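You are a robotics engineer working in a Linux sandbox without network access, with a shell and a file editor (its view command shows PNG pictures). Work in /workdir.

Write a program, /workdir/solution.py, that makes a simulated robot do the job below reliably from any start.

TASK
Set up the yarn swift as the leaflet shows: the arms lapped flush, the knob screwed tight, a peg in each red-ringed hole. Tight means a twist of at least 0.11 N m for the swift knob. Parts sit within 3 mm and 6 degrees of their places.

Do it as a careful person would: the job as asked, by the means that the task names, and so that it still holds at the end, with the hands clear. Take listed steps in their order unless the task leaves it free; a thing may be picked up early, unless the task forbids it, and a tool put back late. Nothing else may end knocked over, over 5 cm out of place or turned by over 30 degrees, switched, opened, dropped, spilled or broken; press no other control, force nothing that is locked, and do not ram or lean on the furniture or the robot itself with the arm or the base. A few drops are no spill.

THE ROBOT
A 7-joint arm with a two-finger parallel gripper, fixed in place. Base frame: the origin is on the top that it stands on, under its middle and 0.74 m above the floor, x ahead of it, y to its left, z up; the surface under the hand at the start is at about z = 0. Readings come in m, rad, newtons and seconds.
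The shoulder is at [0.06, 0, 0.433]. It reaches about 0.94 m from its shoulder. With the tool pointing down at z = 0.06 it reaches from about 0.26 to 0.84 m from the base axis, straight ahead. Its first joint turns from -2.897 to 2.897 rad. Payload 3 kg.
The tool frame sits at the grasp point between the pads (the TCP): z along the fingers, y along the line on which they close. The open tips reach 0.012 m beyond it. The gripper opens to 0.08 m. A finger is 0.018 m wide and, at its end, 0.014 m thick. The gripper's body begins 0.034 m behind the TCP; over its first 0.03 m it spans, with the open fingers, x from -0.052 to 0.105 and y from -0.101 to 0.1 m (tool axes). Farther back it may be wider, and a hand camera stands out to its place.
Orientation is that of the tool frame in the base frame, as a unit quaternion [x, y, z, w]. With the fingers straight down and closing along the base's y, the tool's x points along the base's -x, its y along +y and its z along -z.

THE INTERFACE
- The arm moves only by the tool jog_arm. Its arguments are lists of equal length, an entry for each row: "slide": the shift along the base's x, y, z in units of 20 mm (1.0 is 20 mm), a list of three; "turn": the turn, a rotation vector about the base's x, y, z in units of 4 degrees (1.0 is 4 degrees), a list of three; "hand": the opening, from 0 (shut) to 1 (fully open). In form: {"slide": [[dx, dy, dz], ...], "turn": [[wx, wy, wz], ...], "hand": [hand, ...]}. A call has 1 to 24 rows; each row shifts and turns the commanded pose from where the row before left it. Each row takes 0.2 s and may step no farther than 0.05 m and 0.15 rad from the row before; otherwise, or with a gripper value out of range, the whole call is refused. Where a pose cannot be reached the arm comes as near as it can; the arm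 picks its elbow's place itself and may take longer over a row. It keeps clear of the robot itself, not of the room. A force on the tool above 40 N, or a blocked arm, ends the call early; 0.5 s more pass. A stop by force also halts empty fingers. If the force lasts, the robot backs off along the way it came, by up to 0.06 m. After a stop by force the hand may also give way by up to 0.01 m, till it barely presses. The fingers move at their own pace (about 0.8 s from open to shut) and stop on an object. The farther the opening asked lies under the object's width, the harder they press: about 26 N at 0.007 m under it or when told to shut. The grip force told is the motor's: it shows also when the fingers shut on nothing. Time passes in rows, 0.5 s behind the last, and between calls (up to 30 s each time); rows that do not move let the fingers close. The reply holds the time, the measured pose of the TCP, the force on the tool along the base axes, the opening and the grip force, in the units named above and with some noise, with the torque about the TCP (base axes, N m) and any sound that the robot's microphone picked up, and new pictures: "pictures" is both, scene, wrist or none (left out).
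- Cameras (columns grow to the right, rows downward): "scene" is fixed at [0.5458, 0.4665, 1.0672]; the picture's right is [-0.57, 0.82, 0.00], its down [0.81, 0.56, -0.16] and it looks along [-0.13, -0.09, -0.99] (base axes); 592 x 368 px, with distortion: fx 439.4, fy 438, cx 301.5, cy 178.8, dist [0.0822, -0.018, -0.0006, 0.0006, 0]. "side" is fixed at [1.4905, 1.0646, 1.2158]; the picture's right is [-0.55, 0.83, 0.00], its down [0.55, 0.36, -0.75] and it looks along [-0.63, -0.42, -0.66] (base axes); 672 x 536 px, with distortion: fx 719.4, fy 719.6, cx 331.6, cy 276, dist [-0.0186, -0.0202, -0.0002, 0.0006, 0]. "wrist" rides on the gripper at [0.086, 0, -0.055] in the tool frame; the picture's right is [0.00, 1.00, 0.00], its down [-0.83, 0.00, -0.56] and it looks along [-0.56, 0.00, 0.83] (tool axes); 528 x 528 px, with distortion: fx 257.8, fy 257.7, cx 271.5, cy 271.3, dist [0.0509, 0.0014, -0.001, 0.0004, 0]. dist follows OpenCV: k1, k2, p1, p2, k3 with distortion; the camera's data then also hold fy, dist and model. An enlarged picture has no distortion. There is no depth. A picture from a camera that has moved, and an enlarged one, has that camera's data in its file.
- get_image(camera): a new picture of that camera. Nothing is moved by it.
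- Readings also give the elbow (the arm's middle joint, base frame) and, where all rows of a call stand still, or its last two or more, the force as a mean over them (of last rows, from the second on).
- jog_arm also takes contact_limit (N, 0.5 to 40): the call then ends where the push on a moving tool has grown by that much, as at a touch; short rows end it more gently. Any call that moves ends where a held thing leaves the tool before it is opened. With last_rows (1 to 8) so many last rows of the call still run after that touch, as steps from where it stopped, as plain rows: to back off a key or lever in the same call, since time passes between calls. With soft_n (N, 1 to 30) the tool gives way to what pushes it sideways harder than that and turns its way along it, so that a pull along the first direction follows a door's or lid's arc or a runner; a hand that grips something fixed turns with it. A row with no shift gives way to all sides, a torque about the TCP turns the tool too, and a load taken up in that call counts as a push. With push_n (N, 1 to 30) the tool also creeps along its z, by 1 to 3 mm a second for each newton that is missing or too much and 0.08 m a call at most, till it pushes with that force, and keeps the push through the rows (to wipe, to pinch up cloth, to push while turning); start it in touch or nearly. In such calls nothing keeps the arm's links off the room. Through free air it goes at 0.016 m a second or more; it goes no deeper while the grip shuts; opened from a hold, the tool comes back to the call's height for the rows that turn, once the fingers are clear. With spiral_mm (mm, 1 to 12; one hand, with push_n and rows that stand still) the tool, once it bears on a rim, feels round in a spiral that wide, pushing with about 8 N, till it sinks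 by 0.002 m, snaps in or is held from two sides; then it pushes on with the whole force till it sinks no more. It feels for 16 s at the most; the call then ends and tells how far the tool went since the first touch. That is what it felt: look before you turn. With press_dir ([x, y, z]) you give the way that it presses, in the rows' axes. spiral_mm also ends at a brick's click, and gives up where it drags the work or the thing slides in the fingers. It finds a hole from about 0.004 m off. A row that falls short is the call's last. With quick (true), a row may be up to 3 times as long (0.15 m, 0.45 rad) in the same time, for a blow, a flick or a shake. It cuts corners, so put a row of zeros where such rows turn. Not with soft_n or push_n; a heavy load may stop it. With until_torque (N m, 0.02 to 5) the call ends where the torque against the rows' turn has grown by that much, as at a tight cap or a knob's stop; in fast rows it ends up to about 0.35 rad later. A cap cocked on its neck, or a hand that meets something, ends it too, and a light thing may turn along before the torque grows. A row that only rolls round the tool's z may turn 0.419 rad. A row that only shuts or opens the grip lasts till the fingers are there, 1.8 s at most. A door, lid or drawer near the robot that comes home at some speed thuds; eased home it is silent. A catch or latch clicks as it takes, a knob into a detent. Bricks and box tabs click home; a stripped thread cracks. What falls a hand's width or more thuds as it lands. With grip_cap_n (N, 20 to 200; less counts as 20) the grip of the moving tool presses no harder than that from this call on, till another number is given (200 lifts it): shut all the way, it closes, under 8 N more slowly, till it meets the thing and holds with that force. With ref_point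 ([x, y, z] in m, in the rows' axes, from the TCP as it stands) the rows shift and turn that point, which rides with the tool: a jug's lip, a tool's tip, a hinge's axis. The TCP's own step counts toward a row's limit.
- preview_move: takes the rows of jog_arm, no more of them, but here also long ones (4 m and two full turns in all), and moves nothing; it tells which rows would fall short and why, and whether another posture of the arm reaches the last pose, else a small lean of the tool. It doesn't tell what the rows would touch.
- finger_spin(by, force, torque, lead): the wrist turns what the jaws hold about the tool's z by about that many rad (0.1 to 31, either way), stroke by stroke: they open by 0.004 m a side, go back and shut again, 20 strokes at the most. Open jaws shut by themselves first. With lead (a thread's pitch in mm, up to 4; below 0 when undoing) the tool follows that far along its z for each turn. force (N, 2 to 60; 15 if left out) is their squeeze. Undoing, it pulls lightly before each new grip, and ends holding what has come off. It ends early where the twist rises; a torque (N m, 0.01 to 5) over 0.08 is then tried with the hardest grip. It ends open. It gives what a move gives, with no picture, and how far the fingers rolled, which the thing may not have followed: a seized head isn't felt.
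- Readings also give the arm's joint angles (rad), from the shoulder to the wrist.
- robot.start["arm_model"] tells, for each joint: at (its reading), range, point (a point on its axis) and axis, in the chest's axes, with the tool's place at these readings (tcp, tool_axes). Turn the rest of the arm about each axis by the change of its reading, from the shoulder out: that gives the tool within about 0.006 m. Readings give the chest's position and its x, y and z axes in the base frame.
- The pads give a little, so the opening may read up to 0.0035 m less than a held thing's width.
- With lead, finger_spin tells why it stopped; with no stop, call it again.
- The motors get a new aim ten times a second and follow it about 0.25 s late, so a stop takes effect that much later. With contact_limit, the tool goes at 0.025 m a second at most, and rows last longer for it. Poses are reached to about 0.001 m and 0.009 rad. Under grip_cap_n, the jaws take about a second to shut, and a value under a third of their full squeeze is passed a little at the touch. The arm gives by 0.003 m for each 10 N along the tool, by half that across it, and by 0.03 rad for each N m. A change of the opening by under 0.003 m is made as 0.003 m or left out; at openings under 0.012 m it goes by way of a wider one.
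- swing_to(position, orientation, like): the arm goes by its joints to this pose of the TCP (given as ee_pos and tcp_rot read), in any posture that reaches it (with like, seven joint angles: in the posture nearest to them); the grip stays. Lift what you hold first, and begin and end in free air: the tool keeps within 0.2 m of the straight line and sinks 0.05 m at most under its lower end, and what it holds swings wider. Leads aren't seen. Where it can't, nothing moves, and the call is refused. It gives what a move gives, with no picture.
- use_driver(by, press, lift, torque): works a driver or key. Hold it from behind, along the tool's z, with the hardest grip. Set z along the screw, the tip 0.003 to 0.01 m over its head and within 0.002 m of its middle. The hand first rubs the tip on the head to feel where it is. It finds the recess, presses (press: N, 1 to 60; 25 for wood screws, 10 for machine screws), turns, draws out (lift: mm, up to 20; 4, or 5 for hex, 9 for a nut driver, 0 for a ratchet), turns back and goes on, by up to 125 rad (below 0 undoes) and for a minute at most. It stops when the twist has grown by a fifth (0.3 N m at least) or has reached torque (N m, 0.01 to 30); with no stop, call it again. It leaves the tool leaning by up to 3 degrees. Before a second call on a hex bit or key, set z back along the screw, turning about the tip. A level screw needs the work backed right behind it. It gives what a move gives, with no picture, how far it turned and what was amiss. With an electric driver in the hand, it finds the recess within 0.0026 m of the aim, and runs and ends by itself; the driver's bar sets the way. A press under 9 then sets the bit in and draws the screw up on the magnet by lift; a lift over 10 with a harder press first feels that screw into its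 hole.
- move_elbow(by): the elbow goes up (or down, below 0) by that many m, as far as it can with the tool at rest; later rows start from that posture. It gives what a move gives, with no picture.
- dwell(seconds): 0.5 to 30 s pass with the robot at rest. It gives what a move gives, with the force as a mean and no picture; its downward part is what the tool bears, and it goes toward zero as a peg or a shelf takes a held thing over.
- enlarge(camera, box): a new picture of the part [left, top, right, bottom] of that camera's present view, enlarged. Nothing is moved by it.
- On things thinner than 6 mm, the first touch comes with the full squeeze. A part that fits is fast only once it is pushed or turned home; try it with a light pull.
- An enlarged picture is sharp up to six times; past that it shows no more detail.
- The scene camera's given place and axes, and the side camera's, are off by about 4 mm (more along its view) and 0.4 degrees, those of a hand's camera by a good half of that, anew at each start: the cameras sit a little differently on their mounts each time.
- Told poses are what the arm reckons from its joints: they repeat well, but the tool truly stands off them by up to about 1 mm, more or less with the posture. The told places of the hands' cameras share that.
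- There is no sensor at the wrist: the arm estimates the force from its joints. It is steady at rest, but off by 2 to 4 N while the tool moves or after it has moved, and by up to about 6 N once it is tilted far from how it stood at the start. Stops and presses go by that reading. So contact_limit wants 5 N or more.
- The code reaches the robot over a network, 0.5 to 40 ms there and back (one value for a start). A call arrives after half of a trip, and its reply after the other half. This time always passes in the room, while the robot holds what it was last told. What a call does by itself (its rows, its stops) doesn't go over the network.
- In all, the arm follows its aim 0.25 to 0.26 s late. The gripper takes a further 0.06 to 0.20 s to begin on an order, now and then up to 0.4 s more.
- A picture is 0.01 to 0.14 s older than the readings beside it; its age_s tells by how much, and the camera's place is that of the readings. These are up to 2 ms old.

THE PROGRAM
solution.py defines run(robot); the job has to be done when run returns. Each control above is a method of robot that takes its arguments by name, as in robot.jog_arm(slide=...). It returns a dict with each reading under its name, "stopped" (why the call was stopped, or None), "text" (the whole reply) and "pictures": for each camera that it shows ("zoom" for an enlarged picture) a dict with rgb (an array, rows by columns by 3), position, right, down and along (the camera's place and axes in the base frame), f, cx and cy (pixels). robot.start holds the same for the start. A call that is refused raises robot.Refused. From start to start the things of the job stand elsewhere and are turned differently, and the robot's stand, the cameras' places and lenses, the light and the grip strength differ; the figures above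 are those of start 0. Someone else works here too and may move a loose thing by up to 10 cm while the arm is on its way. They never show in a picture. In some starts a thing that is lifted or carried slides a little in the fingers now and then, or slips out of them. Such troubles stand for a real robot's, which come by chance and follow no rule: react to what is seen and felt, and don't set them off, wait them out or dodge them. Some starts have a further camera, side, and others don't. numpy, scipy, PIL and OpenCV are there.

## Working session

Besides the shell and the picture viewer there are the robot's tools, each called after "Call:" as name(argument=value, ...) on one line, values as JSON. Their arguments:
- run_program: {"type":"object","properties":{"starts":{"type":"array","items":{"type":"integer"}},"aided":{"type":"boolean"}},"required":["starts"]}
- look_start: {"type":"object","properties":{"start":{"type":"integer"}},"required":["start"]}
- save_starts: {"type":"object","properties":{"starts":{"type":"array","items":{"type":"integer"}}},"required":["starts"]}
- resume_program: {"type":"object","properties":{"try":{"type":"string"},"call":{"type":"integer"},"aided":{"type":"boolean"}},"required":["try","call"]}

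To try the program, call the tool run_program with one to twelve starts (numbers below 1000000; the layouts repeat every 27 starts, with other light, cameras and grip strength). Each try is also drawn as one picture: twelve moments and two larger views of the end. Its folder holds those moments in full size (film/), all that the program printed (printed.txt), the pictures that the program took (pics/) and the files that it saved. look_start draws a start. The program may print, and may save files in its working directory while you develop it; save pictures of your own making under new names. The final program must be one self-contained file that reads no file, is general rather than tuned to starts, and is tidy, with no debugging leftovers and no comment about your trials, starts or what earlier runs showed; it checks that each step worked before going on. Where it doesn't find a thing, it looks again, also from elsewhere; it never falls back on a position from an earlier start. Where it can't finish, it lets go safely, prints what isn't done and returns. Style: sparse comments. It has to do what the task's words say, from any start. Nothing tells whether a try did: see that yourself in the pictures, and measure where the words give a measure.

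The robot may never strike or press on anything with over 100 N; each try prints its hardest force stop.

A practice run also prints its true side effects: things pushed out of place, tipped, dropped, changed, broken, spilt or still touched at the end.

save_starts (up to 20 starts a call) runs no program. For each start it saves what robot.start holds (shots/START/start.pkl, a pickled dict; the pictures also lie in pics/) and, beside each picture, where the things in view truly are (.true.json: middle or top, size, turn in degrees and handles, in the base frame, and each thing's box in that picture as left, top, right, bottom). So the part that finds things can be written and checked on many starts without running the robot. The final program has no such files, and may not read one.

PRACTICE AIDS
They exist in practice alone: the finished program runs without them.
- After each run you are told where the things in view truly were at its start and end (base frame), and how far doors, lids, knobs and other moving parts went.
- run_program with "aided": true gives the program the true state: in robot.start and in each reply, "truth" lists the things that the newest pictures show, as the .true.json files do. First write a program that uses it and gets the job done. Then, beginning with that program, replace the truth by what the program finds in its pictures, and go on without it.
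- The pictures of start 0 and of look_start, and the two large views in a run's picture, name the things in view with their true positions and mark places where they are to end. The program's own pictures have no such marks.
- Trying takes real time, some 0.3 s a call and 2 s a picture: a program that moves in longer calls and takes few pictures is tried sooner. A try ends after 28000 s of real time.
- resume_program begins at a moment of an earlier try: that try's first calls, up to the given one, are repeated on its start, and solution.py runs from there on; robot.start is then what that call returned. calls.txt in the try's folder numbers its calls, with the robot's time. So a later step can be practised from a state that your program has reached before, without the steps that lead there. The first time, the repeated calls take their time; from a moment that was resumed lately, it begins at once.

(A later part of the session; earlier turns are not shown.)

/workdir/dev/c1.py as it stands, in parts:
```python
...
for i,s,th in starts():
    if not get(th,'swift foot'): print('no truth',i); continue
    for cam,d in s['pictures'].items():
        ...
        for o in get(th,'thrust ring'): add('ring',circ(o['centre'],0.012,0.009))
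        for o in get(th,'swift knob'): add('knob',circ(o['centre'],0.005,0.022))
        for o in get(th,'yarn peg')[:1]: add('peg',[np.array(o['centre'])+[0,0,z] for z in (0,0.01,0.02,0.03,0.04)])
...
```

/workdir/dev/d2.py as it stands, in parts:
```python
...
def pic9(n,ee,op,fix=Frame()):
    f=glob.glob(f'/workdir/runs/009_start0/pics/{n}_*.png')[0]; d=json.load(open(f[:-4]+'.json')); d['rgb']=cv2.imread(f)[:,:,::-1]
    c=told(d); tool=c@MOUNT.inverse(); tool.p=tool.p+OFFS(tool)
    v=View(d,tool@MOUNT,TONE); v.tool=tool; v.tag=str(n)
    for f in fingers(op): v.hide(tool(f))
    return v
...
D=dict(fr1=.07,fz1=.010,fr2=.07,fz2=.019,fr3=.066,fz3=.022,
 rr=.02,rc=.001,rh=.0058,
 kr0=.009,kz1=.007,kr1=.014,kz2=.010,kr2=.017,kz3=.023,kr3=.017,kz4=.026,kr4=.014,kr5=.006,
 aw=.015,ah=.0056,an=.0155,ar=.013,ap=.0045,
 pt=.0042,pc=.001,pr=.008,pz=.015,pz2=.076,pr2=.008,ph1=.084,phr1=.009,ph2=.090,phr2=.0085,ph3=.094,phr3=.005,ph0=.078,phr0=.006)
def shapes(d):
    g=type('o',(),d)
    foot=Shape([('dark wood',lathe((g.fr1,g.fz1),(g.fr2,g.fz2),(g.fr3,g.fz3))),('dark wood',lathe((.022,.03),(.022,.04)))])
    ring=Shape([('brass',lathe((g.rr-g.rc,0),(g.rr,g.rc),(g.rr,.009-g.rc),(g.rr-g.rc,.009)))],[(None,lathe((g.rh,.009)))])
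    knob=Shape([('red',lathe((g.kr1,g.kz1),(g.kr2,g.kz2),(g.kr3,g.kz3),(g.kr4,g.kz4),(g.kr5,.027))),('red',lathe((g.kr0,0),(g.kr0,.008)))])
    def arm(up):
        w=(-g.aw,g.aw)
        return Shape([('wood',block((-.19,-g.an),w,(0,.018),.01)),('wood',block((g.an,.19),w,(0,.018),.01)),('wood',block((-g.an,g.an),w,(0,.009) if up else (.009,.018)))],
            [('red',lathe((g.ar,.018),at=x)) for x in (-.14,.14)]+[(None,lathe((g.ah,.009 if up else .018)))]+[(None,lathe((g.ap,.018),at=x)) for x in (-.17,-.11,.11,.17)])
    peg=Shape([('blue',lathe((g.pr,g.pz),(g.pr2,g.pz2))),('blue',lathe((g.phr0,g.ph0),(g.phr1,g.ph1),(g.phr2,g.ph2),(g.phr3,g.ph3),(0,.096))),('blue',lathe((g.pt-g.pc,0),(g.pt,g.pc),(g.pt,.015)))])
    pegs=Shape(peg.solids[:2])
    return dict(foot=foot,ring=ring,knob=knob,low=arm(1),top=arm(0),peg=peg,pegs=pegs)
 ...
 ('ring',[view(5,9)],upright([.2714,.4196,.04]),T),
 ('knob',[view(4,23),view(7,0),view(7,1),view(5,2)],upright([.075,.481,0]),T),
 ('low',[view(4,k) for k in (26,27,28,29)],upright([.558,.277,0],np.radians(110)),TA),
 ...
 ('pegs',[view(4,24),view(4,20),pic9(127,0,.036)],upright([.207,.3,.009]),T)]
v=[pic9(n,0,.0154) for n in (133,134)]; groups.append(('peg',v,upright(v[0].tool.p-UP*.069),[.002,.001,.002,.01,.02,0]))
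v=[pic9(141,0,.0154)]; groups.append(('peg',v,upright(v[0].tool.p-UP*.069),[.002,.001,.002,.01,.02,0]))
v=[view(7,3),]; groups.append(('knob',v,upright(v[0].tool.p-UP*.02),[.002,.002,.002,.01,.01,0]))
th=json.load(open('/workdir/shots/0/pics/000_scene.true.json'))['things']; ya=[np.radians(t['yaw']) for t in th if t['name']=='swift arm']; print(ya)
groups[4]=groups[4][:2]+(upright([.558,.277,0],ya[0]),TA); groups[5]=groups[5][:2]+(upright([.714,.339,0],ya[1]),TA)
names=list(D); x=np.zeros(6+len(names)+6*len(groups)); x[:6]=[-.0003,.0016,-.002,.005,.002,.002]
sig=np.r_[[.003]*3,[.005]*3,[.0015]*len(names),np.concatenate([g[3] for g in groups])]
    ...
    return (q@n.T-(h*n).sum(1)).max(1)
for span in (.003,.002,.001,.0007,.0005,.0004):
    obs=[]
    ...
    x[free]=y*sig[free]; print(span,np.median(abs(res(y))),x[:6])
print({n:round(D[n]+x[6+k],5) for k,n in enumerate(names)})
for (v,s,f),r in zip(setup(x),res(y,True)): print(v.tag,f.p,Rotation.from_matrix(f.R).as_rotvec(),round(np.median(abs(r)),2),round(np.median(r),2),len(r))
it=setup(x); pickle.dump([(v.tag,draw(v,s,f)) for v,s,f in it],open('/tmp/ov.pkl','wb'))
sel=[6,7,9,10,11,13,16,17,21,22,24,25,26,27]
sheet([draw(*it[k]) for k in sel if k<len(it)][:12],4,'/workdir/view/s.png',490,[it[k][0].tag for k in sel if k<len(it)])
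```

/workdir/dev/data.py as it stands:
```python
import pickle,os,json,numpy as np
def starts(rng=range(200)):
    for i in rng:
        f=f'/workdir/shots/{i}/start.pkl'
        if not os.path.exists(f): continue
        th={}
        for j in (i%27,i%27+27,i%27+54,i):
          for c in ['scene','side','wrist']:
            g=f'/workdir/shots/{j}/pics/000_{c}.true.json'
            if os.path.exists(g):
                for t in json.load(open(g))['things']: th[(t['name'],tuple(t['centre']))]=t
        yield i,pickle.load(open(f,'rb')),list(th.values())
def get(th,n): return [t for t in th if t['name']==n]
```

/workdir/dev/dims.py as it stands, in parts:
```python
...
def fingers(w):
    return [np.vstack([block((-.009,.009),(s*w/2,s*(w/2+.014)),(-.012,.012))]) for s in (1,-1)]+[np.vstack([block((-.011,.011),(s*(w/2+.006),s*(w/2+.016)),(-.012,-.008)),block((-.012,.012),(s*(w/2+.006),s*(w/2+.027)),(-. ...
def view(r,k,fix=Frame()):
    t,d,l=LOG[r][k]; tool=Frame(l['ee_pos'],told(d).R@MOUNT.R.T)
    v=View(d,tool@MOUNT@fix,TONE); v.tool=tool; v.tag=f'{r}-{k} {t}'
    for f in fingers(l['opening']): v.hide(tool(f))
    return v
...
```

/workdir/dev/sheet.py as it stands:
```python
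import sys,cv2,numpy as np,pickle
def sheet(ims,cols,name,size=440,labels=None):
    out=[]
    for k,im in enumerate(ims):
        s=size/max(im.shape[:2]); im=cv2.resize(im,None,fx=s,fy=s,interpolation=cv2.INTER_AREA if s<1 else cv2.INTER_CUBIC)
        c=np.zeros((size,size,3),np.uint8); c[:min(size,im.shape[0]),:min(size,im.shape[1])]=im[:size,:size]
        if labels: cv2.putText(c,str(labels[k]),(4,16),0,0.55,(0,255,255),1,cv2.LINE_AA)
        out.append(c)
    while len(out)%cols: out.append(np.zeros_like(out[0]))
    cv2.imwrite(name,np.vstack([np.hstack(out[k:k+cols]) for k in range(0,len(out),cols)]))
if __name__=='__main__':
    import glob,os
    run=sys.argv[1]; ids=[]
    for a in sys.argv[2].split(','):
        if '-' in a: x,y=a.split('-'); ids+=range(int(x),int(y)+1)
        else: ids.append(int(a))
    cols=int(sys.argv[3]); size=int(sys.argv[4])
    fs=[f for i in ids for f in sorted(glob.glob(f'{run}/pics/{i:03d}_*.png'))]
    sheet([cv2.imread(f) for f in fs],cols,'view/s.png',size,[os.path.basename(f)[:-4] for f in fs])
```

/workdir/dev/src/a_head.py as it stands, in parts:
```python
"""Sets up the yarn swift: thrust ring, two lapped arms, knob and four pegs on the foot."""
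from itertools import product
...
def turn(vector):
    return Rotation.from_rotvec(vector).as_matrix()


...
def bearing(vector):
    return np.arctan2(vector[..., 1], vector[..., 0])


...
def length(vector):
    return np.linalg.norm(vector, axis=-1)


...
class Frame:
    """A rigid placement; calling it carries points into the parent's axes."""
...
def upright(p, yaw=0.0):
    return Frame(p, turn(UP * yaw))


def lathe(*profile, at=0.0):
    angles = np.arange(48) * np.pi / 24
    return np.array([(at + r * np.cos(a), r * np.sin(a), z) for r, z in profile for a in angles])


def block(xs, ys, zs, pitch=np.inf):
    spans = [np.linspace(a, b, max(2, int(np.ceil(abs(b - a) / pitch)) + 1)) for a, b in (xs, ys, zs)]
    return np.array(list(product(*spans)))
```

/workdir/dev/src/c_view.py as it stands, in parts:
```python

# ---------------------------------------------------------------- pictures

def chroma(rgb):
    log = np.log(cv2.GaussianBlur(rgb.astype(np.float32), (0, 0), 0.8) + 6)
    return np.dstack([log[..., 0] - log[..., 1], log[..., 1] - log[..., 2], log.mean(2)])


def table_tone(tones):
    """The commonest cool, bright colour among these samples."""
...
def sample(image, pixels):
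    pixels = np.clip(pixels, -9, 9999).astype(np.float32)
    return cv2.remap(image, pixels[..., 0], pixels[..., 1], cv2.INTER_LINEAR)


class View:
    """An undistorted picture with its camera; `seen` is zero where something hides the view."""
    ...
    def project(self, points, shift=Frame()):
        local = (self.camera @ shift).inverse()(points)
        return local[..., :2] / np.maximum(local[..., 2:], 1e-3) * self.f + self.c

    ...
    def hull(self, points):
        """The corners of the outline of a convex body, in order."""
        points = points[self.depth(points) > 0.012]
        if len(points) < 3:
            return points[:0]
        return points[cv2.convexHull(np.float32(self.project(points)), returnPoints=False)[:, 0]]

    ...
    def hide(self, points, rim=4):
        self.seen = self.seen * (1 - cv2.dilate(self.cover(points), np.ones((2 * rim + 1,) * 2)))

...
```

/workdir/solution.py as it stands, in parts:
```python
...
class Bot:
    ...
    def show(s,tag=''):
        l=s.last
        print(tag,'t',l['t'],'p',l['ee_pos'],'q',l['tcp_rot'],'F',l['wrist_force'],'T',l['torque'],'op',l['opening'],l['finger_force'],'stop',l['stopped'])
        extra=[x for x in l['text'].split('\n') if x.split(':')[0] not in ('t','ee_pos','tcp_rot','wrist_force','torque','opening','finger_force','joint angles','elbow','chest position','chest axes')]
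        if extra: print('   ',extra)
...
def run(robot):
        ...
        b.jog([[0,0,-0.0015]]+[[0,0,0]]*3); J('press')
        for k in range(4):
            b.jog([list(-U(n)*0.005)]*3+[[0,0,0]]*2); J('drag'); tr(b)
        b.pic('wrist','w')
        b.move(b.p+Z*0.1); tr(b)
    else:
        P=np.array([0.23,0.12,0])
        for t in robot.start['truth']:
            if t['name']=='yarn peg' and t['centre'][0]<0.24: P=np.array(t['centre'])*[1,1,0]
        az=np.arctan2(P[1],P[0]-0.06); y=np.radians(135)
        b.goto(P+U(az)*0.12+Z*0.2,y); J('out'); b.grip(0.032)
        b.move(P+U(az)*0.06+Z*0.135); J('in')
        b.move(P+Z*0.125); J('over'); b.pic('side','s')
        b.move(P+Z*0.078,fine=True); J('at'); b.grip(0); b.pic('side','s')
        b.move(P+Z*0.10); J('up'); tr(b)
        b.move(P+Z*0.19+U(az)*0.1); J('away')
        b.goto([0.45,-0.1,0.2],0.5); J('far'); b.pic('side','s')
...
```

View /workdir/view/s.png

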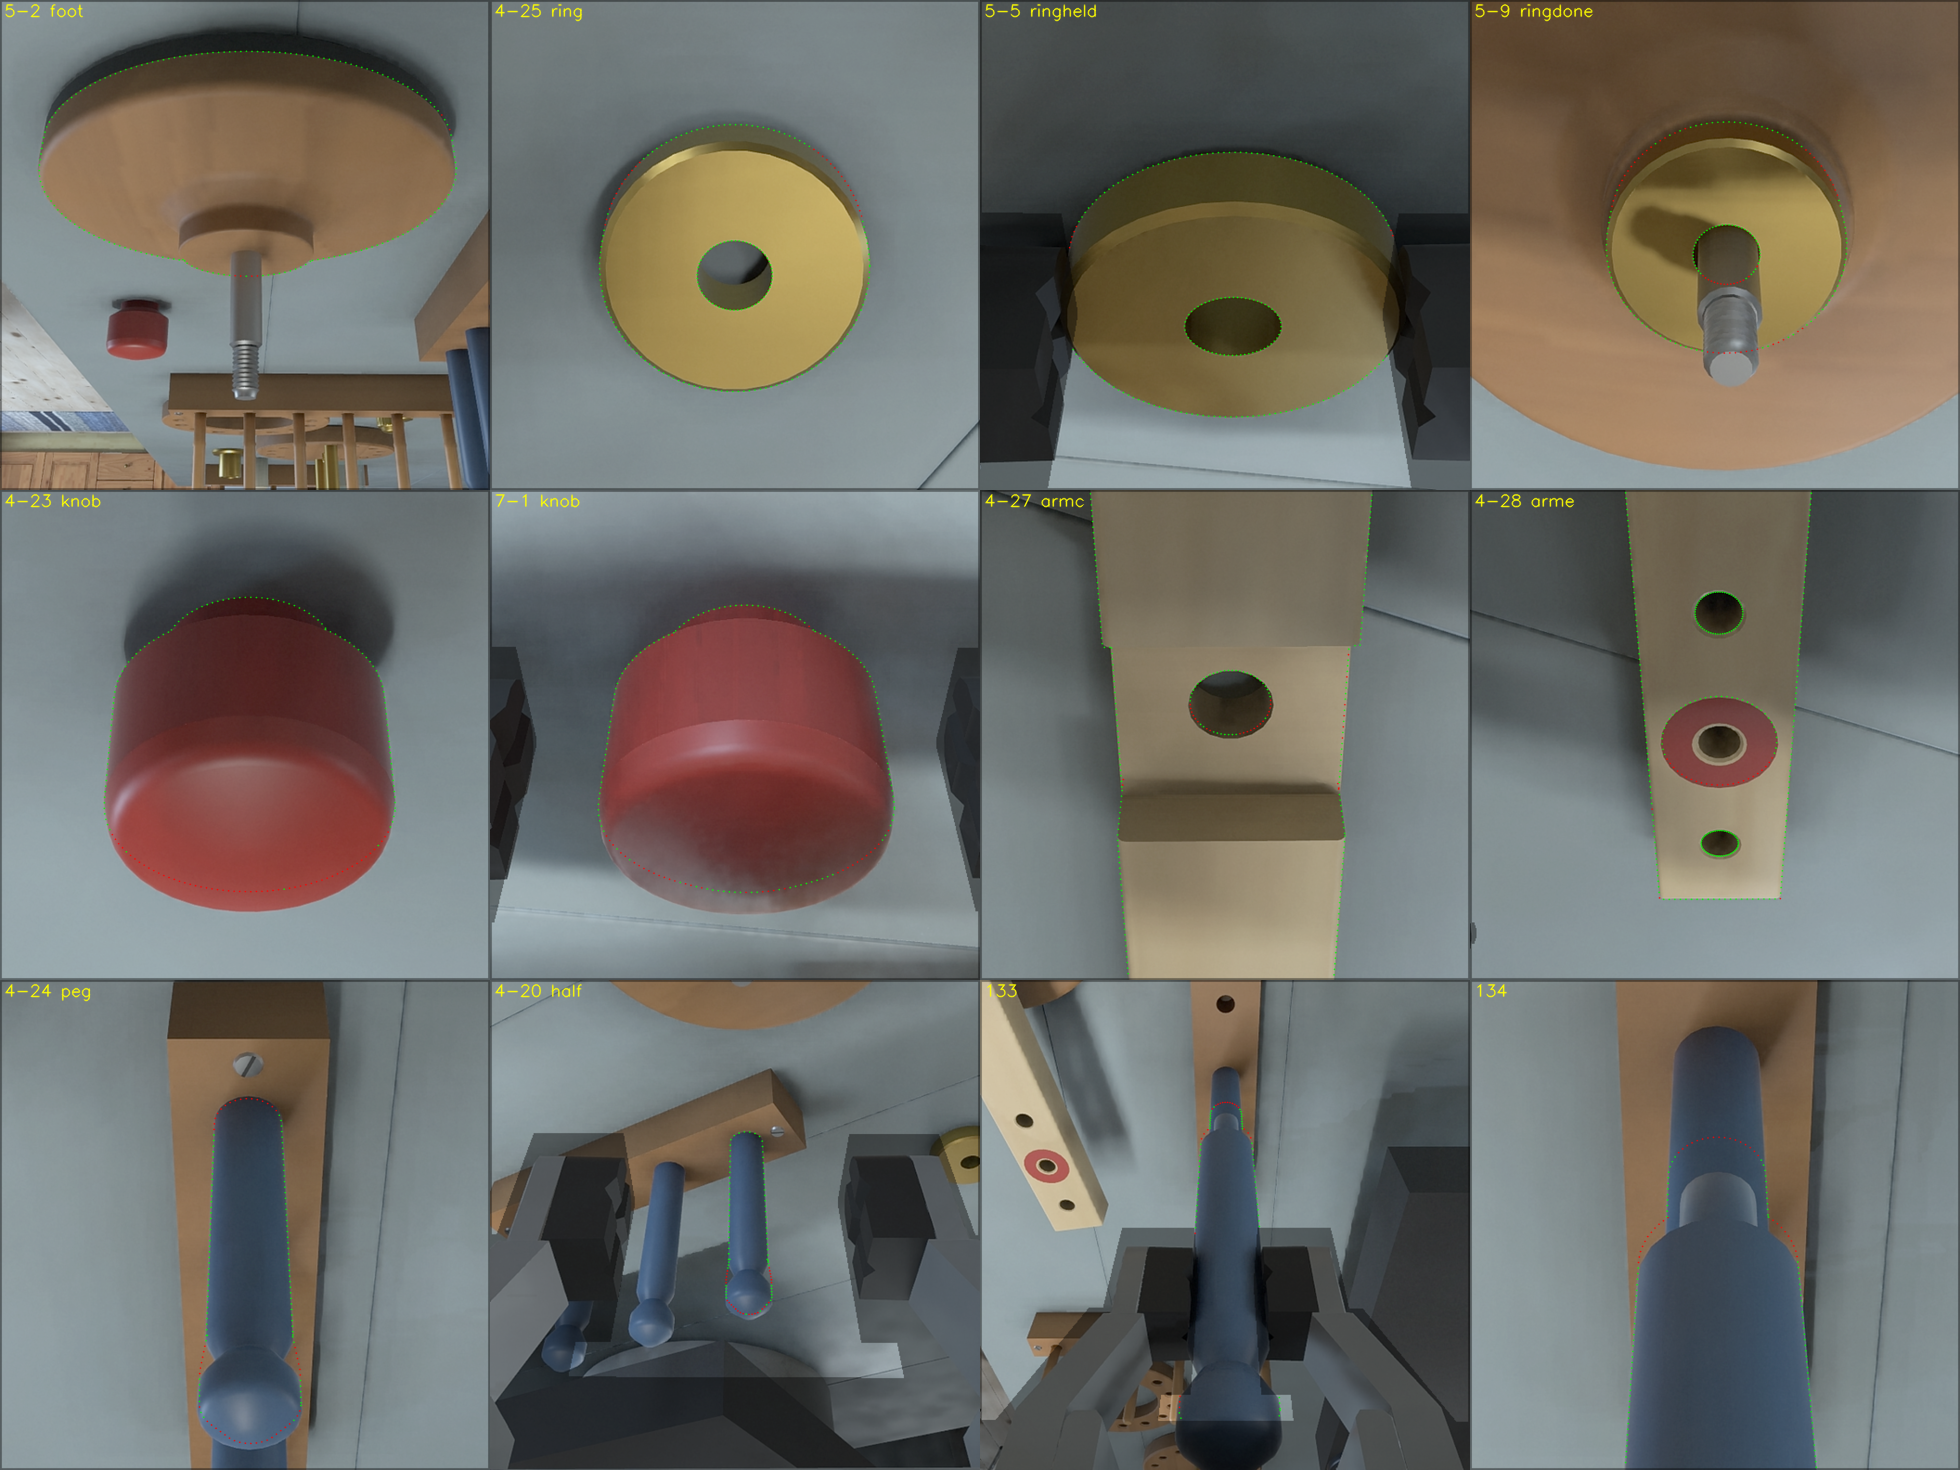

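```bash
cd /workdir/dev; python3 - <<'E'
import re
s=open('dims.py').read()
s=s.replace("block((-.03,.032),(-.1,.1),(-.07,-.034))","block((-.02,.016),(-.1,.1),(-.045,-.034))").replace("block((-.009,.009),(s*w/2,s*(w/2+.014)),(-.012,.012))","block((-.009,.009),(s*w/2,s*(w/2+.014)),(-.008,.012))")
open('dims.py','w').write(s)
s=open('d2.py').read()
s=s.replace("kr0=.009,kz1=.007,kr1=.014,kz2=.010,kr2=.017,kz3=.023,kr3=.017,kz4=.026,kr4=.014,kr5=.006","kr0=.011,kz1=.005,kr1=.011,kz2=.008,kr2=.017,kz3=.023,kr3=.017,kz4=.026,kr4=.016,kr5=.0135,kz5=.0275")
s=s.replace("(g.kr5,.027)","(g.kr5,g.kz5)").replace("ar=.013","ar=.012").replace("x[:6]=[-.0003,.0016,-.002,.005,.002,.002]","x[:6]=[-.0005,-.0023,-.0015,-.003,.002,.005]")
s=s.replace("pz2=.076,pr2=.008,ph1=.084,phr1=.009,ph2=.090,phr2=.0085,ph3=.094,phr3=.005,ph0=.078,phr0=.006","pz2=.076,pr2=.008,ph1=.088,phr1=.009,ph2=.092,phr2=.0085,ph3=.0955,phr3=.0055,ph0=.083,phr0=.007")
s=s.replace("v=[pic9(n,0,.0154) for n in (133,134)]; groups","v=[pic9(n,0,.0154) for n in (133,)]; v[0].seen[:175]=0; groups")
s=s.replace("[view(4,23),view(7,0),view(7,1),view(5,2)]","[view(4,23),view(7,0),view(7,1)]").replace("ap=.0045","ap=.0043,az=.018").replace("lathe((g.ar,.018),at=x)","lathe((g.ar,g.az),at=x)")
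s=s.replace("(.003,.002,.001,.0007,.0005,.0004)","(.003,.002,.002,.0015,.001,.001,.0007,.0005,.0004)").replace("sel=[6,7,9,10,11,13,16,17,21,22,24,25,26,27]","sel=[11,12,13,14,15,16,20,21,22,23,24,25]").replace("round(D[n]+x[6+k],5)","float(round(D[n]+x[6+k],5))")
open('d2.py','w').write(s)
E
python3 d2.py
```

```text
offs [ 0.0008 -0.0001 -0.0007  0.0008  0.     -0.0007] 0.00014384552681231244
[np.float64(1.9198621771937625), np.float64(-1.3264502315156905)]
0.003 0.5466387118115699 [-0.0005 -0.0022 -0.0014 -0.003   0.002   0.0056]
0.002 0.49524784374103437 [-0.0005 -0.0023 -0.0014 -0.0032  0.0019  0.0057]
0.002 0.48019381532649197 [-0.0004 -0.0023 -0.0014 -0.0033  0.0018  0.0058]
0.0015 0.46561806933912114 [-0.0004 -0.0023 -0.0015 -0.0033  0.0017  0.0058]
0.001 0.45483704426485705 [-0.0004 -0.0023 -0.0015 -0.0034  0.0017  0.0059]
0.001 0.4541493396884042 [-0.0004 -0.0023 -0.0015 -0.0035  0.0017  0.0059]
0.0007 0.4429277394768297 [-0.0004 -0.0023 -0.0016 -0.0036  0.0017  0.0059]
0.0005 0.4325802851903504 [-0.0004 -0.0023 -0.0016 -0.0036  0.0017  0.0058]
0.0004 0.42680709172368936 [-0.0004 -0.0023 -0.0016 -0.0036  0.0017  0.0058]
{'fr1': 0.07023, 'fz1': 0.00837, 'fr2': 0.06987, 'fz2': 0.01801, 'fr3': 0.06744, 'fz3': 0.0208, 'rr': 0.01999, 'rc': 0.00093, 'rh': 0.00556, 'kr0': 0.01122, 'kz1': 0.005, 'kr1': 0.011, 'kz2': 0.00775, 'kr2': 0.01703, 'kz3': 0.0223, 'kr3': 0.01705, 'kz4': 0.02519, 'kr4': 0.01602, 'kr5': 0.01486, 'kz5': 0.02624, 'aw': 0.01488, 'ah': 0.00524, 'an': 0.01499, 'ar': 0.0119, 'ap': 0.00428, 'az': 0.01868, 'pt': 0.00407, 'pc': 0.001, 'pr': 0.00791, 'pz': 0.01559, 'pz2': 0.07633, 'pr2': 0.00801, 'ph1': 0.08724, 'phr1': 0.009, 'ph2': 0.09142, 'phr2': 0.00894, 'ph3': 0.09522, 'phr3': 0.00564, 'ph0': 0.08245, 'phr0': 0.00579}
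4-1 foot [0.2716 0.4196 0.    ] [0. 0. 0.] 0.55 0.39 224
4-4 foot [0.2716 0.4196 0.    ] [0. 0. 0.] 0.58 -0.13 216
4-7 foot [0.2716 0.4196 0.    ] [0. 0. 0.] 0.66 -0.23 211
4-10 foot [0.2716 0.4196 0.    ] [0. 0. 0.] 0.54 0.04 211
4-13 foot [0.2716 0.4196 0.    ] [0. 0. 0.] 0.76 0.19 215
5-0 foot [0.2716 0.4196 0.    ] [0. 0. 0.] 0.65 -0.44 171
5-2 foot [0.2716 0.4196 0.    ] [0. 0. 0.] 1.22 0.35 183
4-25 ring [0.2978 0.2108 0.    ] [0. 0. 0.] 0.18 -0.0 187
5-4 ring [0.2978 0.2108 0.    ] [0. 0. 0.] 0.16 -0.01 223
5-5 ringheld [0.2978 0.2108 0.    ] [0. 0. 0.] 0.29 0.05 191
5-9 ringdone [0.2709 0.4191 0.04  ] [0. 0. 0.] 1.43 0.08 97
4-23 knob [0.0755 0.4812 0.    ] [0. 0. 0.] 0.22 -0.12 177
7-0 knob [0.0755 0.4812 0.    ] [0. 0. 0.] 0.33 -0.21 171
7-1 knob [0.0755 0.4812 0.    ] [0. 0. 0.] 0.32 0.3 178
4-26 armw [0.5582 0.2755 0.    ] [0.     0.     1.9188] 0.51 -0.09 239
4-27 armc [0.5582 0.2755 0.    ] [0.     0.     1.9188] 0.55 0.12 237
4-28 arme [0.5582 0.2755 0.    ] [0.     0.     1.9188] 0.2 0.04 343
4-29 armw2 [0.5582 0.2755 0.    ] [0.     0.     1.9188] 1.06 -0.71 234
4-26 armw [0.7143 0.3375 0.    ] [ 0.      0.     -1.3285] 0.69 -0.49 221
4-29 armw2 [0.7143 0.3375 0.    ] [ 0.      0.     -1.3285] 0.53 -0.36 201
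4-24 peg [0.2072 0.2999 0.009 ] [0. 0. 0.] 0.55 0.01 130
4-20 half [0.2072 0.2999 0.009 ] [0. 0. 0.] 0.75 -0.26 100
127 [0.2072 0.2999 0.009 ] [0. 0. 0.] 0.83 0.16 100
133 [0.2079 0.3001 0.1301] [-0.0013 -0.0038  0.    ] 0.27 0.03 65
141 [0.4102 0.4421 0.0766] [-0.0017 -0.0004  0.    ] 0.19 0.03 67
7-3 knobheld [0.0746 0.481  0.1407] [-0.0021  0.0049  0.    ] 0.19 0.05 84
```

View /workdir/view/s.png

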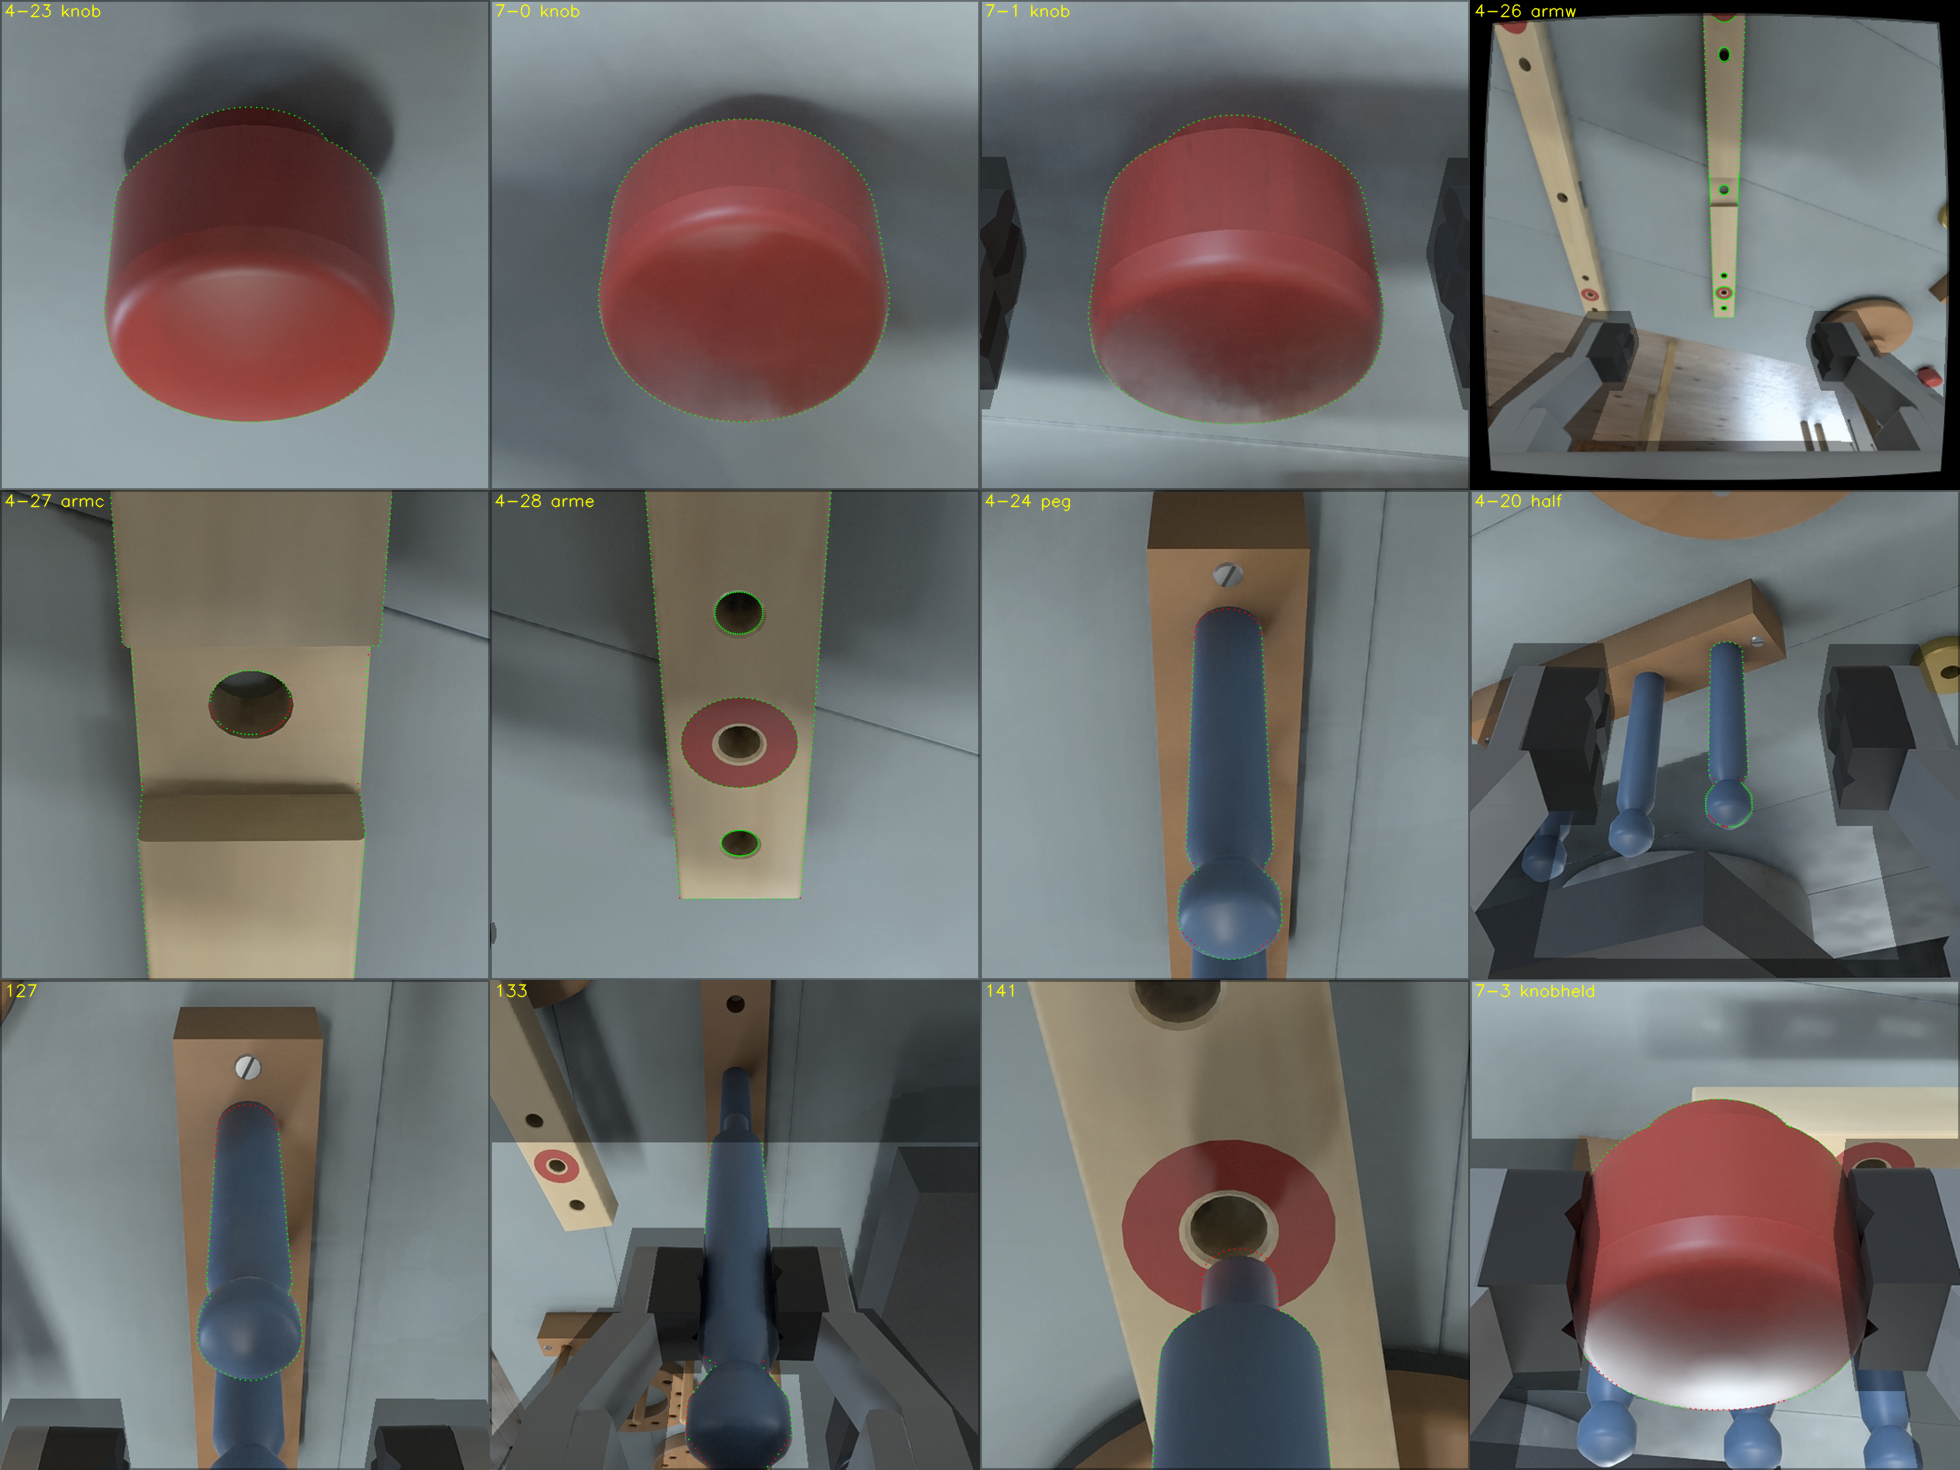

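```bash
cd /workdir/dev; cat > src/b_parts.py <<'E'

# ---------------------------------------------------------------- the kit

class Shape:
    """Convex pieces, each with its colour: solids make the outline, marks lie on them."""

    def __init__(self, solids, marks=()):
        self.solids, self.marks = list(solids), list(marks)


class Pattern:
    """Spots that must (+1) or must not (-1) show a colour, and how many turns to try."""

    def __init__(self, terms, period=0.0, turns=1):
        self.terms, self.yaws = terms, np.arange(turns) * period / turns


def circle(radius, z, at=0.0, every=4):
    return lathe((radius, z), at=at)[::every]


def grid(xs, ys, zs):
    return np.array(list(product(xs, ys, zs)), float)


def arm_shape(notch_up):
    width, face = (-0.0149, 0.0149), 0.009 if notch_up else 0.018
    return Shape([('wood', block((-0.19, -0.015), width, (0, 0.018), 0.02)),
                  ('wood', block((0.015, 0.19), width, (0, 0.018), 0.02)),
                  ('wood', block((-0.015, 0.015), width, (face - 0.009, face)))],
                 [(None, lathe((0.0053, face)))]
                 + [('red', lathe((0.0119, 0.0186), at=x)) for x in (-PEG_RADIUS, PEG_RADIUS)]
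                 + [(None, lathe((0.0043, 0.018), at=x)) for x in (-0.17, -0.11, 0.11, 0.17)])


def board(xs, heights):
    """Points on the leaning leaflet, from the middle of its lower edge."""
    return np.array([(x, 0.5 * z, z) for x in xs for z in heights])


PEG_RADIUS = 0.14
RING_SEAT, ARM_SEAT, CROSS_TOP, KNOB_SEAT, SPINDLE_TOP = 0.040, 0.049, 0.067, 0.068, 0.082
TENON, RACK_SEAT = 0.015, 0.009
RACK_SLOTS = (-0.0675, -0.0225, 0.0225, 0.0675)
THREAD_PITCH_MM, KNOB_TORQUE = 1.25, 0.2

FOOT = Shape([('dark wood', lathe((0.0702, 0.0084), (0.0699, 0.018), (0.0674, 0.0208))),
              ('dark wood', lathe((0.022, 0.03), (0.022, RING_SEAT)))])
RING = Shape([('brass', lathe((0.019, 0), (0.02, 0.001), (0.02, 0.008), (0.019, 0.009)))],
             [(None, lathe((0.0056, 0.009)))])
KNOB = Shape([('red', lathe((0.011, 0.005), (0.017, 0.0078), (0.017, 0.0223), (0.016, 0.0252), (0.0148, 0.0263))),
              ('red', lathe((0.0112, 0), (0.0112, 0.008)))])
PEG = Shape([('blue', lathe((0.0079, TENON), (0.008, 0.076))),
             ('blue', lathe((0.0058, 0.0824), (0.009, 0.0872), (0.0089, 0.0914), (0.0056, 0.0952), (0, 0.096))),
             ('blue', lathe((0.0028, 0), (0.004, 0.0018), (0.004, TENON)))])
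SEATED_PEG = Shape(PEG.solids[:2])
LOWER_ARM, UPPER_ARM = arm_shape(True), arm_shape(False)
RED_RING = Shape([('red', lathe((0.0119, 0.0006)))])

FOOT_PATTERN = Pattern([('dark wood', 1, np.vstack([circle(r, 0.024, every=3) for r in (0.035, 0.05, 0.06)])),
                        ('dark wood', -1, circle(0.08, 0.014, every=2)),
                        ('table', 1, circle(0.088, 0.01, every=2))])
RING_PATTERN = Pattern([('brass', 1, circle(0.015, 0.009)), ('brass', -1, circle(0.027, 0.005))])
KNOB_PATTERN = Pattern([('red', 1, circle(0.011, 0.018)), ('red', 1, circle(0.002, 0.018, every=12)),
                        ('red', -1, circle(0.03, 0.014))])
ARM_PATTERN = Pattern([('wood', 1, grid([-0.182, -0.09, -0.06, -0.03, 0.03, 0.06, 0.09, 0.182], [-0.008, 0.008], [0.018])),
                       ('red', 1, np.vstack([circle(0.009, 0.018, x, 8) for x in (-PEG_RADIUS, PEG_RADIUS)])),
                       ('wood', -1, grid(np.linspace(-0.18, 0.18, 7), [-0.03, 0.03], [0.009]))], np.pi, 120)
RACK_PATTERN = Pattern([('blue', 1, grid(RACK_SLOTS, [0], [0.035, 0.055, 0.075, 0.097])),
                        ('table', -1, grid(np.linspace(-0.09, 0.09, 7), [-0.01, 0.01], [0.024]))], np.pi, 60)
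LEAFLET_PATTERN = Pattern([('paper', 1, board(np.linspace(-0.195, 0.195, 9), [0.015, 0.07, 0.13, 0.19, 0.25])),
                           ('bare', -1, board(np.linspace(-0.195, 0.195, 9), [0.015, 0.07, 0.13, 0.19, 0.25])),
                           ('paper', -1, np.vstack([board([-0.23, 0.23], [0.015, 0.07, 0.13, 0.19, 0.25]),
                                                    board(np.linspace(-0.195, 0.195, 5), [0.285])])),
                           ('bare', 1, grid(np.linspace(-0.195, 0.195, 9), [-0.018], [0]))], 2 * np.pi, 120)

E
cat >> src/c_view.py <<'E'

def ground_plan(view, image, middle, count, cell, z=0.0):
    """The image as seen from straight above, on the level z."""
    axis = np.arange(-count, count + 1) * cell
    points = np.stack(np.meshgrid(axis + middle[0], axis + middle[1], [z], indexing='ij'), -1)[:, :, 0]
    return sample(image * view.seen, view.project(points))


def search(view, pattern, middle, half, cell=0.004):
    """The best places for a pattern within a square, as (score, frame), the best first."""
    rim = int(max(length(points[:, :2]).max() for _, _, points in pattern.terms) / cell) + 2
    count = int(half / cell)
    size, layers = 2 * count + 1, {}
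    best, best_yaw = np.full((size, size), -9.0), np.zeros((size, size))
    for yaw in pattern.yaws:
        terms = []
        for colour, sign, points in pattern.terms:
            total = np.zeros((size, size), np.float32)
            for x, y, z in upright((0, 0, 0), yaw)(points):
                key = colour, round(z, 4)
                if key not in layers:
                    layers[key] = ground_plan(view, 2 * view.colour(colour) - 1, middle, count + rim, cell, z)
                i, j = rim + round(x / cell), rim + round(y / cell)
                total += layers[key][i:i + size, j:j + size]
            terms.append(total * (sign / len(points)))
        score = 0.7 * np.min(terms, axis=0) + 0.3 * np.mean(terms, axis=0)
        best_yaw[score > best] = yaw
        best = np.maximum(best, score)
    ranking = best + 0.1 * cv2.blur(best, (3, 3))
    places = []
    for _ in range(4):
        i, j = np.unravel_index(np.argmax(ranking), ranking.shape)
        places.append((best[i, j], upright(middle * FLAT + np.array([i - count, j - count, 0]) * cell, best_yaw[i, j])))
        cv2.circle(ranking, (int(j), int(i)), int(max(0.04 / cell, rim / 4)), -9.0, -1)
    return places

E
cat > src/d_body.py <<'E'

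# ---------------------------------------------------------------- the robot's body
# A pose is [x, y, z, yaw, tilt]: the hand camera looks along yaw; a positive tilt raises it.

def spin(axes, angles):
    return turn(axes * np.asarray(angles)[..., None])


def tool_axes(poses):
    poses = np.asarray(poses)
    return spin(UP, poses[..., 3]) @ np.diag([-1.0, 1.0, -1.0]) @ spin(np.array([0.0, 1.0, 0.0]), poses[..., 4])


def tool_frame(pose):
    return Frame(pose[:3], tool_axes(pose))


def finger_boxes(opening):
    """Corner pairs of the fingers' boxes, in the tool's axes."""
    gap = opening / 2
    return [np.sort(np.array(box) * [1, side, 1], axis=0) for side in (1, -1)
            for box in (((-0.009, gap, -0.008), (0.009, gap + 0.014, 0.012)),
                        ((-0.011, gap + 0.005, -0.02), (0.011, gap + 0.021, -0.008)),
                        ((-0.011, gap + 0.008, -0.034), (0.011, gap + 0.027, -0.02)))]


HAND_BOXES = [np.array(box) for box in (((-0.032, -0.102, -0.1), (0.032, 0.102, -0.034)),
                                        ((-0.052, -0.04, -0.1), (0.0, 0.04, -0.034)),
                                        ((0.03, -0.025, -0.1), (0.107, 0.025, -0.034)),
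                                        ((-0.055, -0.085, -0.165), (0.085, 0.085, -0.1)))]
PALM = block((-0.02, 0.016), (-0.1, 0.1), (-0.045, -0.034))
STAND = np.vstack([block((-0.19, 0.15), (-0.13, 0.21), (0.07, 0.1), 0.03),
                   block((-0.16, -0.1), (0.13, 0.19), (0.1, 0.7), 0.06)])


class Chain:
    """The arm's kinematics, for many postures at once."""

    def __init__(self, start):
        model, chest = start['arm_model'], Frame(start['chest position'], np.transpose(start['chest axes']))
        self.at, self.range = np.array(model['at']), np.array(model['range'])
        self.points, self.axes = chest(model['point']), np.array(model['axis']) @ chest.R.T
        self.axes /= length(self.axes)[:, None]
        self.tool = chest @ Frame(model['tcp'], np.transpose(model['tool_axes']))

    def forward(self, q):
        R, p = np.tile(np.eye(3), (len(q), 1, 1)), np.zeros((len(q), 3))
        points, axes = [], []
        for k in range(7):
            points.append(R @ self.points[k] + p)
            axes.append(R @ self.axes[k])
            R = R @ spin(self.axes[k], q[:, k] - self.at[k])
            p = points[-1] - R @ self.points[k]
        return np.stack(points, 1), np.stack(axes, 1), R @ self.tool.p + p, R @ self.tool.R

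    def solve(self, poses):
        """Elbow-up joint angles for the poses, and how far they stay from the joints' ends."""
        around = bearing(poses[:, :3] - SHOULDER)
        q = np.tile([0.0, 0.5, 0.0, 1.9, 0.0, 0.7, 0.0], (len(poses), 1))
        q[:, 0], q[:, 6] = around, around - poses[:, 3]
        wanted, used = tool_axes(poses), [0, 1, 3, 4, 5, 6]
        for _ in range(9):
            points, axes, p, R = self.forward(q)
            error = np.hstack([poses[:, :3] - p, 0.3 * Rotation.from_matrix(wanted @ R.transpose(0, 2, 1)).as_rotvec()])
            slope = np.concatenate([np.cross(axes, p[:, None] - points), 0.3 * axes], 2)[:, used]
            step = np.linalg.solve(slope @ slope.transpose(0, 2, 1) + 1e-4 * np.eye(6), slope @ error[..., None])[..., 0]
            q[:, used] += step / np.maximum(1, abs(step).max(1, keepdims=True) / 0.6)
        spare = np.minimum(q - self.range[:, 0], self.range[:, 1] - q).min(1)
        return q, np.where(length(error) < 0.001, np.minimum(spare, q[:, 3] - 0.55), -1)

    def limbs(self, q):
        """The links as (from, to, radius), from the wrist to the base."""
        points, axes, p, R = self.forward(q)
        shoulder, elbow, wrist = points[:, 1], points[:, 3], points[:, 4]
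        forearm = wrist - 0.384 * axes[:, 4]
        bulge = wrist + 0.075 * axes[:, 5]
        return [(p - 0.17 * R[..., 2], p - 0.25 * R[..., 2], 0.055), (p - 0.207 * R[..., 2], wrist, 0.06),
                (bulge, (forearm + wrist) / 2, 0.06), (forearm, wrist, 0.06),
                (elbow - 0.05 * axes[:, 3], elbow + 0.05 * axes[:, 3], 0.075),
                (shoulder, points[:, 2], 0.08), (shoulder - 0.3 * UP, shoulder, 0.125)]

E
cat > build.py <<'E'
import glob,sys
src=''.join(open(f).read() for f in sorted(glob.glob('/workdir/dev/src/*.py'))).rstrip('\n')+'\n'
def load():
    g={}; open('/tmp/sol.py','w').write(src); exec(compile(src,'/tmp/sol.py','exec'),g); return g
if __name__=='__main__':
    extra=''.join(open('/workdir/dev/'+a).read() for a in sys.argv[1:])
    open('/workdir/solution.py','w').write(src+extra); print(src.count('\n'),'lines')
E
cat > t1.py <<'E'
import build,time,sys; globals().update(build.load())
from data import *
np.set_printoptions(precision=3,suppress=True,linewidth=170)
def told(d): return Frame(d['position'],Rotation.from_matrix(np.array([d['right'],d['down'],d['along']]).T).as_matrix())
ims=[]
for i,s,th in starts(range(int(sys.argv[1]),int(sys.argv[2]))):
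    d=s['pictures']['scene']; v=View(d,told(d),table_tone(chroma(d['rgb']).reshape(-1,3))); ch=Chain(s)
    ball=Rotation.random(80,0).apply(UP)
    for a,b,r in ch.limbs(np.array([s['joint angles']])): v.hide(np.vstack([a+ball*r,b+ball*r]))
    tool=Frame(s['ee_pos'],Rotation.from_quat(s['tcp_rot']).as_matrix())
    for b in HAND_BOXES+finger_boxes(.08): v.hide(tool(block(*b.T)))
    v.hide(block((-0.19, 0.15), (-0.13, 0.21), (0.07, 0.1)))
    t0=time.time(); mid=np.array([.4,0,0]); out=[]
    L=search(v,LEAFLET_PATTERN,mid,.95,.01); out.append('leaf '+' '.join(f'{a:.2f}' for a,_ in L))
    im=np.uint8(v.rgb[:,:,::-1]*(0.6+.4*v.seen[...,None])).copy()
    def poly(P,c): cv2.polylines(im,[np.int32(v.project(v.hull(P)))],True,c)
    poly(L[0][1](board([-.21,.21],[0,.265])),(0,255,0))
    if L[1][0]>0.1 : poly(L[1][1](board([-.21,.21],[0,.265])),(255,255,0))
    v.hide(L[0][1](board([-.21,.21],[0,.265])),0)
    for n,p,sh,tn in (('foot',FOOT_PATTERN,FOOT,'swift foot'),('ring',RING_PATTERN,RING,'thrust ring'),('knob',KNOB_PATTERN,KNOB,'swift knob'),('arm',ARM_PATTERN,LOWER_ARM,'swift arm'),('rack',RACK_PATTERN,None,'yarn peg')):
        L=search(v,p,mid,.9); T=[np.array(t['centre'])*FLAT for t in get(th,tn)]
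        if n=='rack' and T: T=[np.mean(np.unique(np.round(T,2),axis=0),0)]
        out.append(n+' '+' '.join(f'{a:.2f}'+(f'({min(length(f.p-t) for t in T)*1000:.0f})' if T else '') for a,f in L[:3 if n=='arm' else 2]))
        for a,f in L[:2 if n=='arm' else 1]: poly(f(np.vstack([p for _,p in sh.solids]) if sh else grid(RACK_SLOTS,[0],[.024,.105])),(255,0,255))
    print(i,f'{time.time()-t0:.1f}s',' | '.join(out)); cv2.putText(im,str(i),(5,25),0,.8,(0,255,255),2); ims.append(im)
while len(ims)%3: ims.append(ims[0]*0)
cv2.imwrite('/workdir/view/s.png',np.vstack([np.hstack(ims[k:k+3]) for k in range(0,len(ims),3)]))
E
python3 t1.py 0 13
```

```text
0 1.1s leaf 0.73 0.47 0.37 0.35 | foot 1.00(3) 0.34(38) | ring 1.00(2) 0.08(179) | knob 0.58(9) 0.46(924) | arm 0.63(2) 0.55(2) 0.41(592) | rack 0.73(4) 0.50(48)
1 1.1s leaf 0.66 0.46 0.39 0.32 | foot 1.00(5) 0.32(46) | ring 0.97(3) 0.44(724) | knob 1.00(7) 0.37(714) | arm 0.26(7) 0.14(758) 0.14(508) | rack 0.89(1) 0.41(45)
2 1.0s leaf 0.78 0.45 0.42 0.35 | foot 1.00(6) 0.28(38) | ring 0.97(5) 0.47(645) | knob 1.00(6) 0.69(711) | arm 0.41(685) 0.30(1000) 0.31(878) | rack 0.08(532) 0.08(946)
3 1.0s leaf 0.62 0.50 0.43 0.35 | foot 0.83(16) 0.43(642) | ring 0.98(9) 0.38(837) | knob 1.00(8) 0.44(759) | arm 0.21(17) 0.20(823) 0.19(767) | rack 0.92(12) 0.44(48)
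4 1.0s leaf 0.71 0.46 0.39 0.37 | foot 1.00(9) 0.43(771) | ring 0.99(9) 0.26(754) | knob 1.00(11) 0.45(684) | arm 0.70(11) 0.61(10) 0.33(615) | rack 0.88(9) 0.61(41)
5 1.0s leaf 0.54 0.41 0.36 0.28 | foot 1.00 0.38 | ring 1.00 0.08 | knob 1.00 0.28 | arm 0.56 0.26 0.17 | rack 0.98 0.44
6 1.0s leaf 0.58 0.42 0.36 0.35 | foot 1.00(8) 0.44(406) | ring 1.00(4) 0.08(460) | knob 1.00(5) 0.73(564) | arm 0.41(8) 0.27(8) 0.20(365) | rack 0.88(7) 0.58(41)
8 1.1s leaf 0.79 0.46 0.43 0.41 | foot 1.00(11) 0.27(51) | ring 0.97(15) 0.08(168) | knob 1.00(11) 0.46(977) | arm 0.80(12) 0.50(12) 0.24(655) | rack 0.95(13) 0.49(53)
9 1.0s leaf 0.78 0.52 0.46 0.36 | foot 1.00 0.24 | ring 0.98 0.47 | knob 1.00 0.41 | arm 0.22 0.20 0.16 | rack 0.74 0.34
10 1.0s leaf 0.59 0.42 0.41 0.35 | foot 1.00 0.34 | ring 1.00 0.08 | knob 1.00 0.09 | arm 0.46 0.35 0.11 | rack 0.94 0.44
11 1.0s leaf 0.62 0.36 0.33 0.28 | foot 1.00(8) 0.36(1037) | ring 0.97(6) 0.08(934) | knob 1.00(8) 0.73(729) | arm 0.37(665) 0.33(666) 0.31(644) | rack 0.87(8) 0.41(51)
12 1.0s leaf 0.62 0.53 0.45 0.40 | foot 1.00(7) 0.49(813) | ring 0.92(5) 0.08(239) | knob 1.00(11) 0.35(807) | arm 0.19(8) 0.11(516) 0.11(521) | rack 0.98(9) 0.43(49)
```

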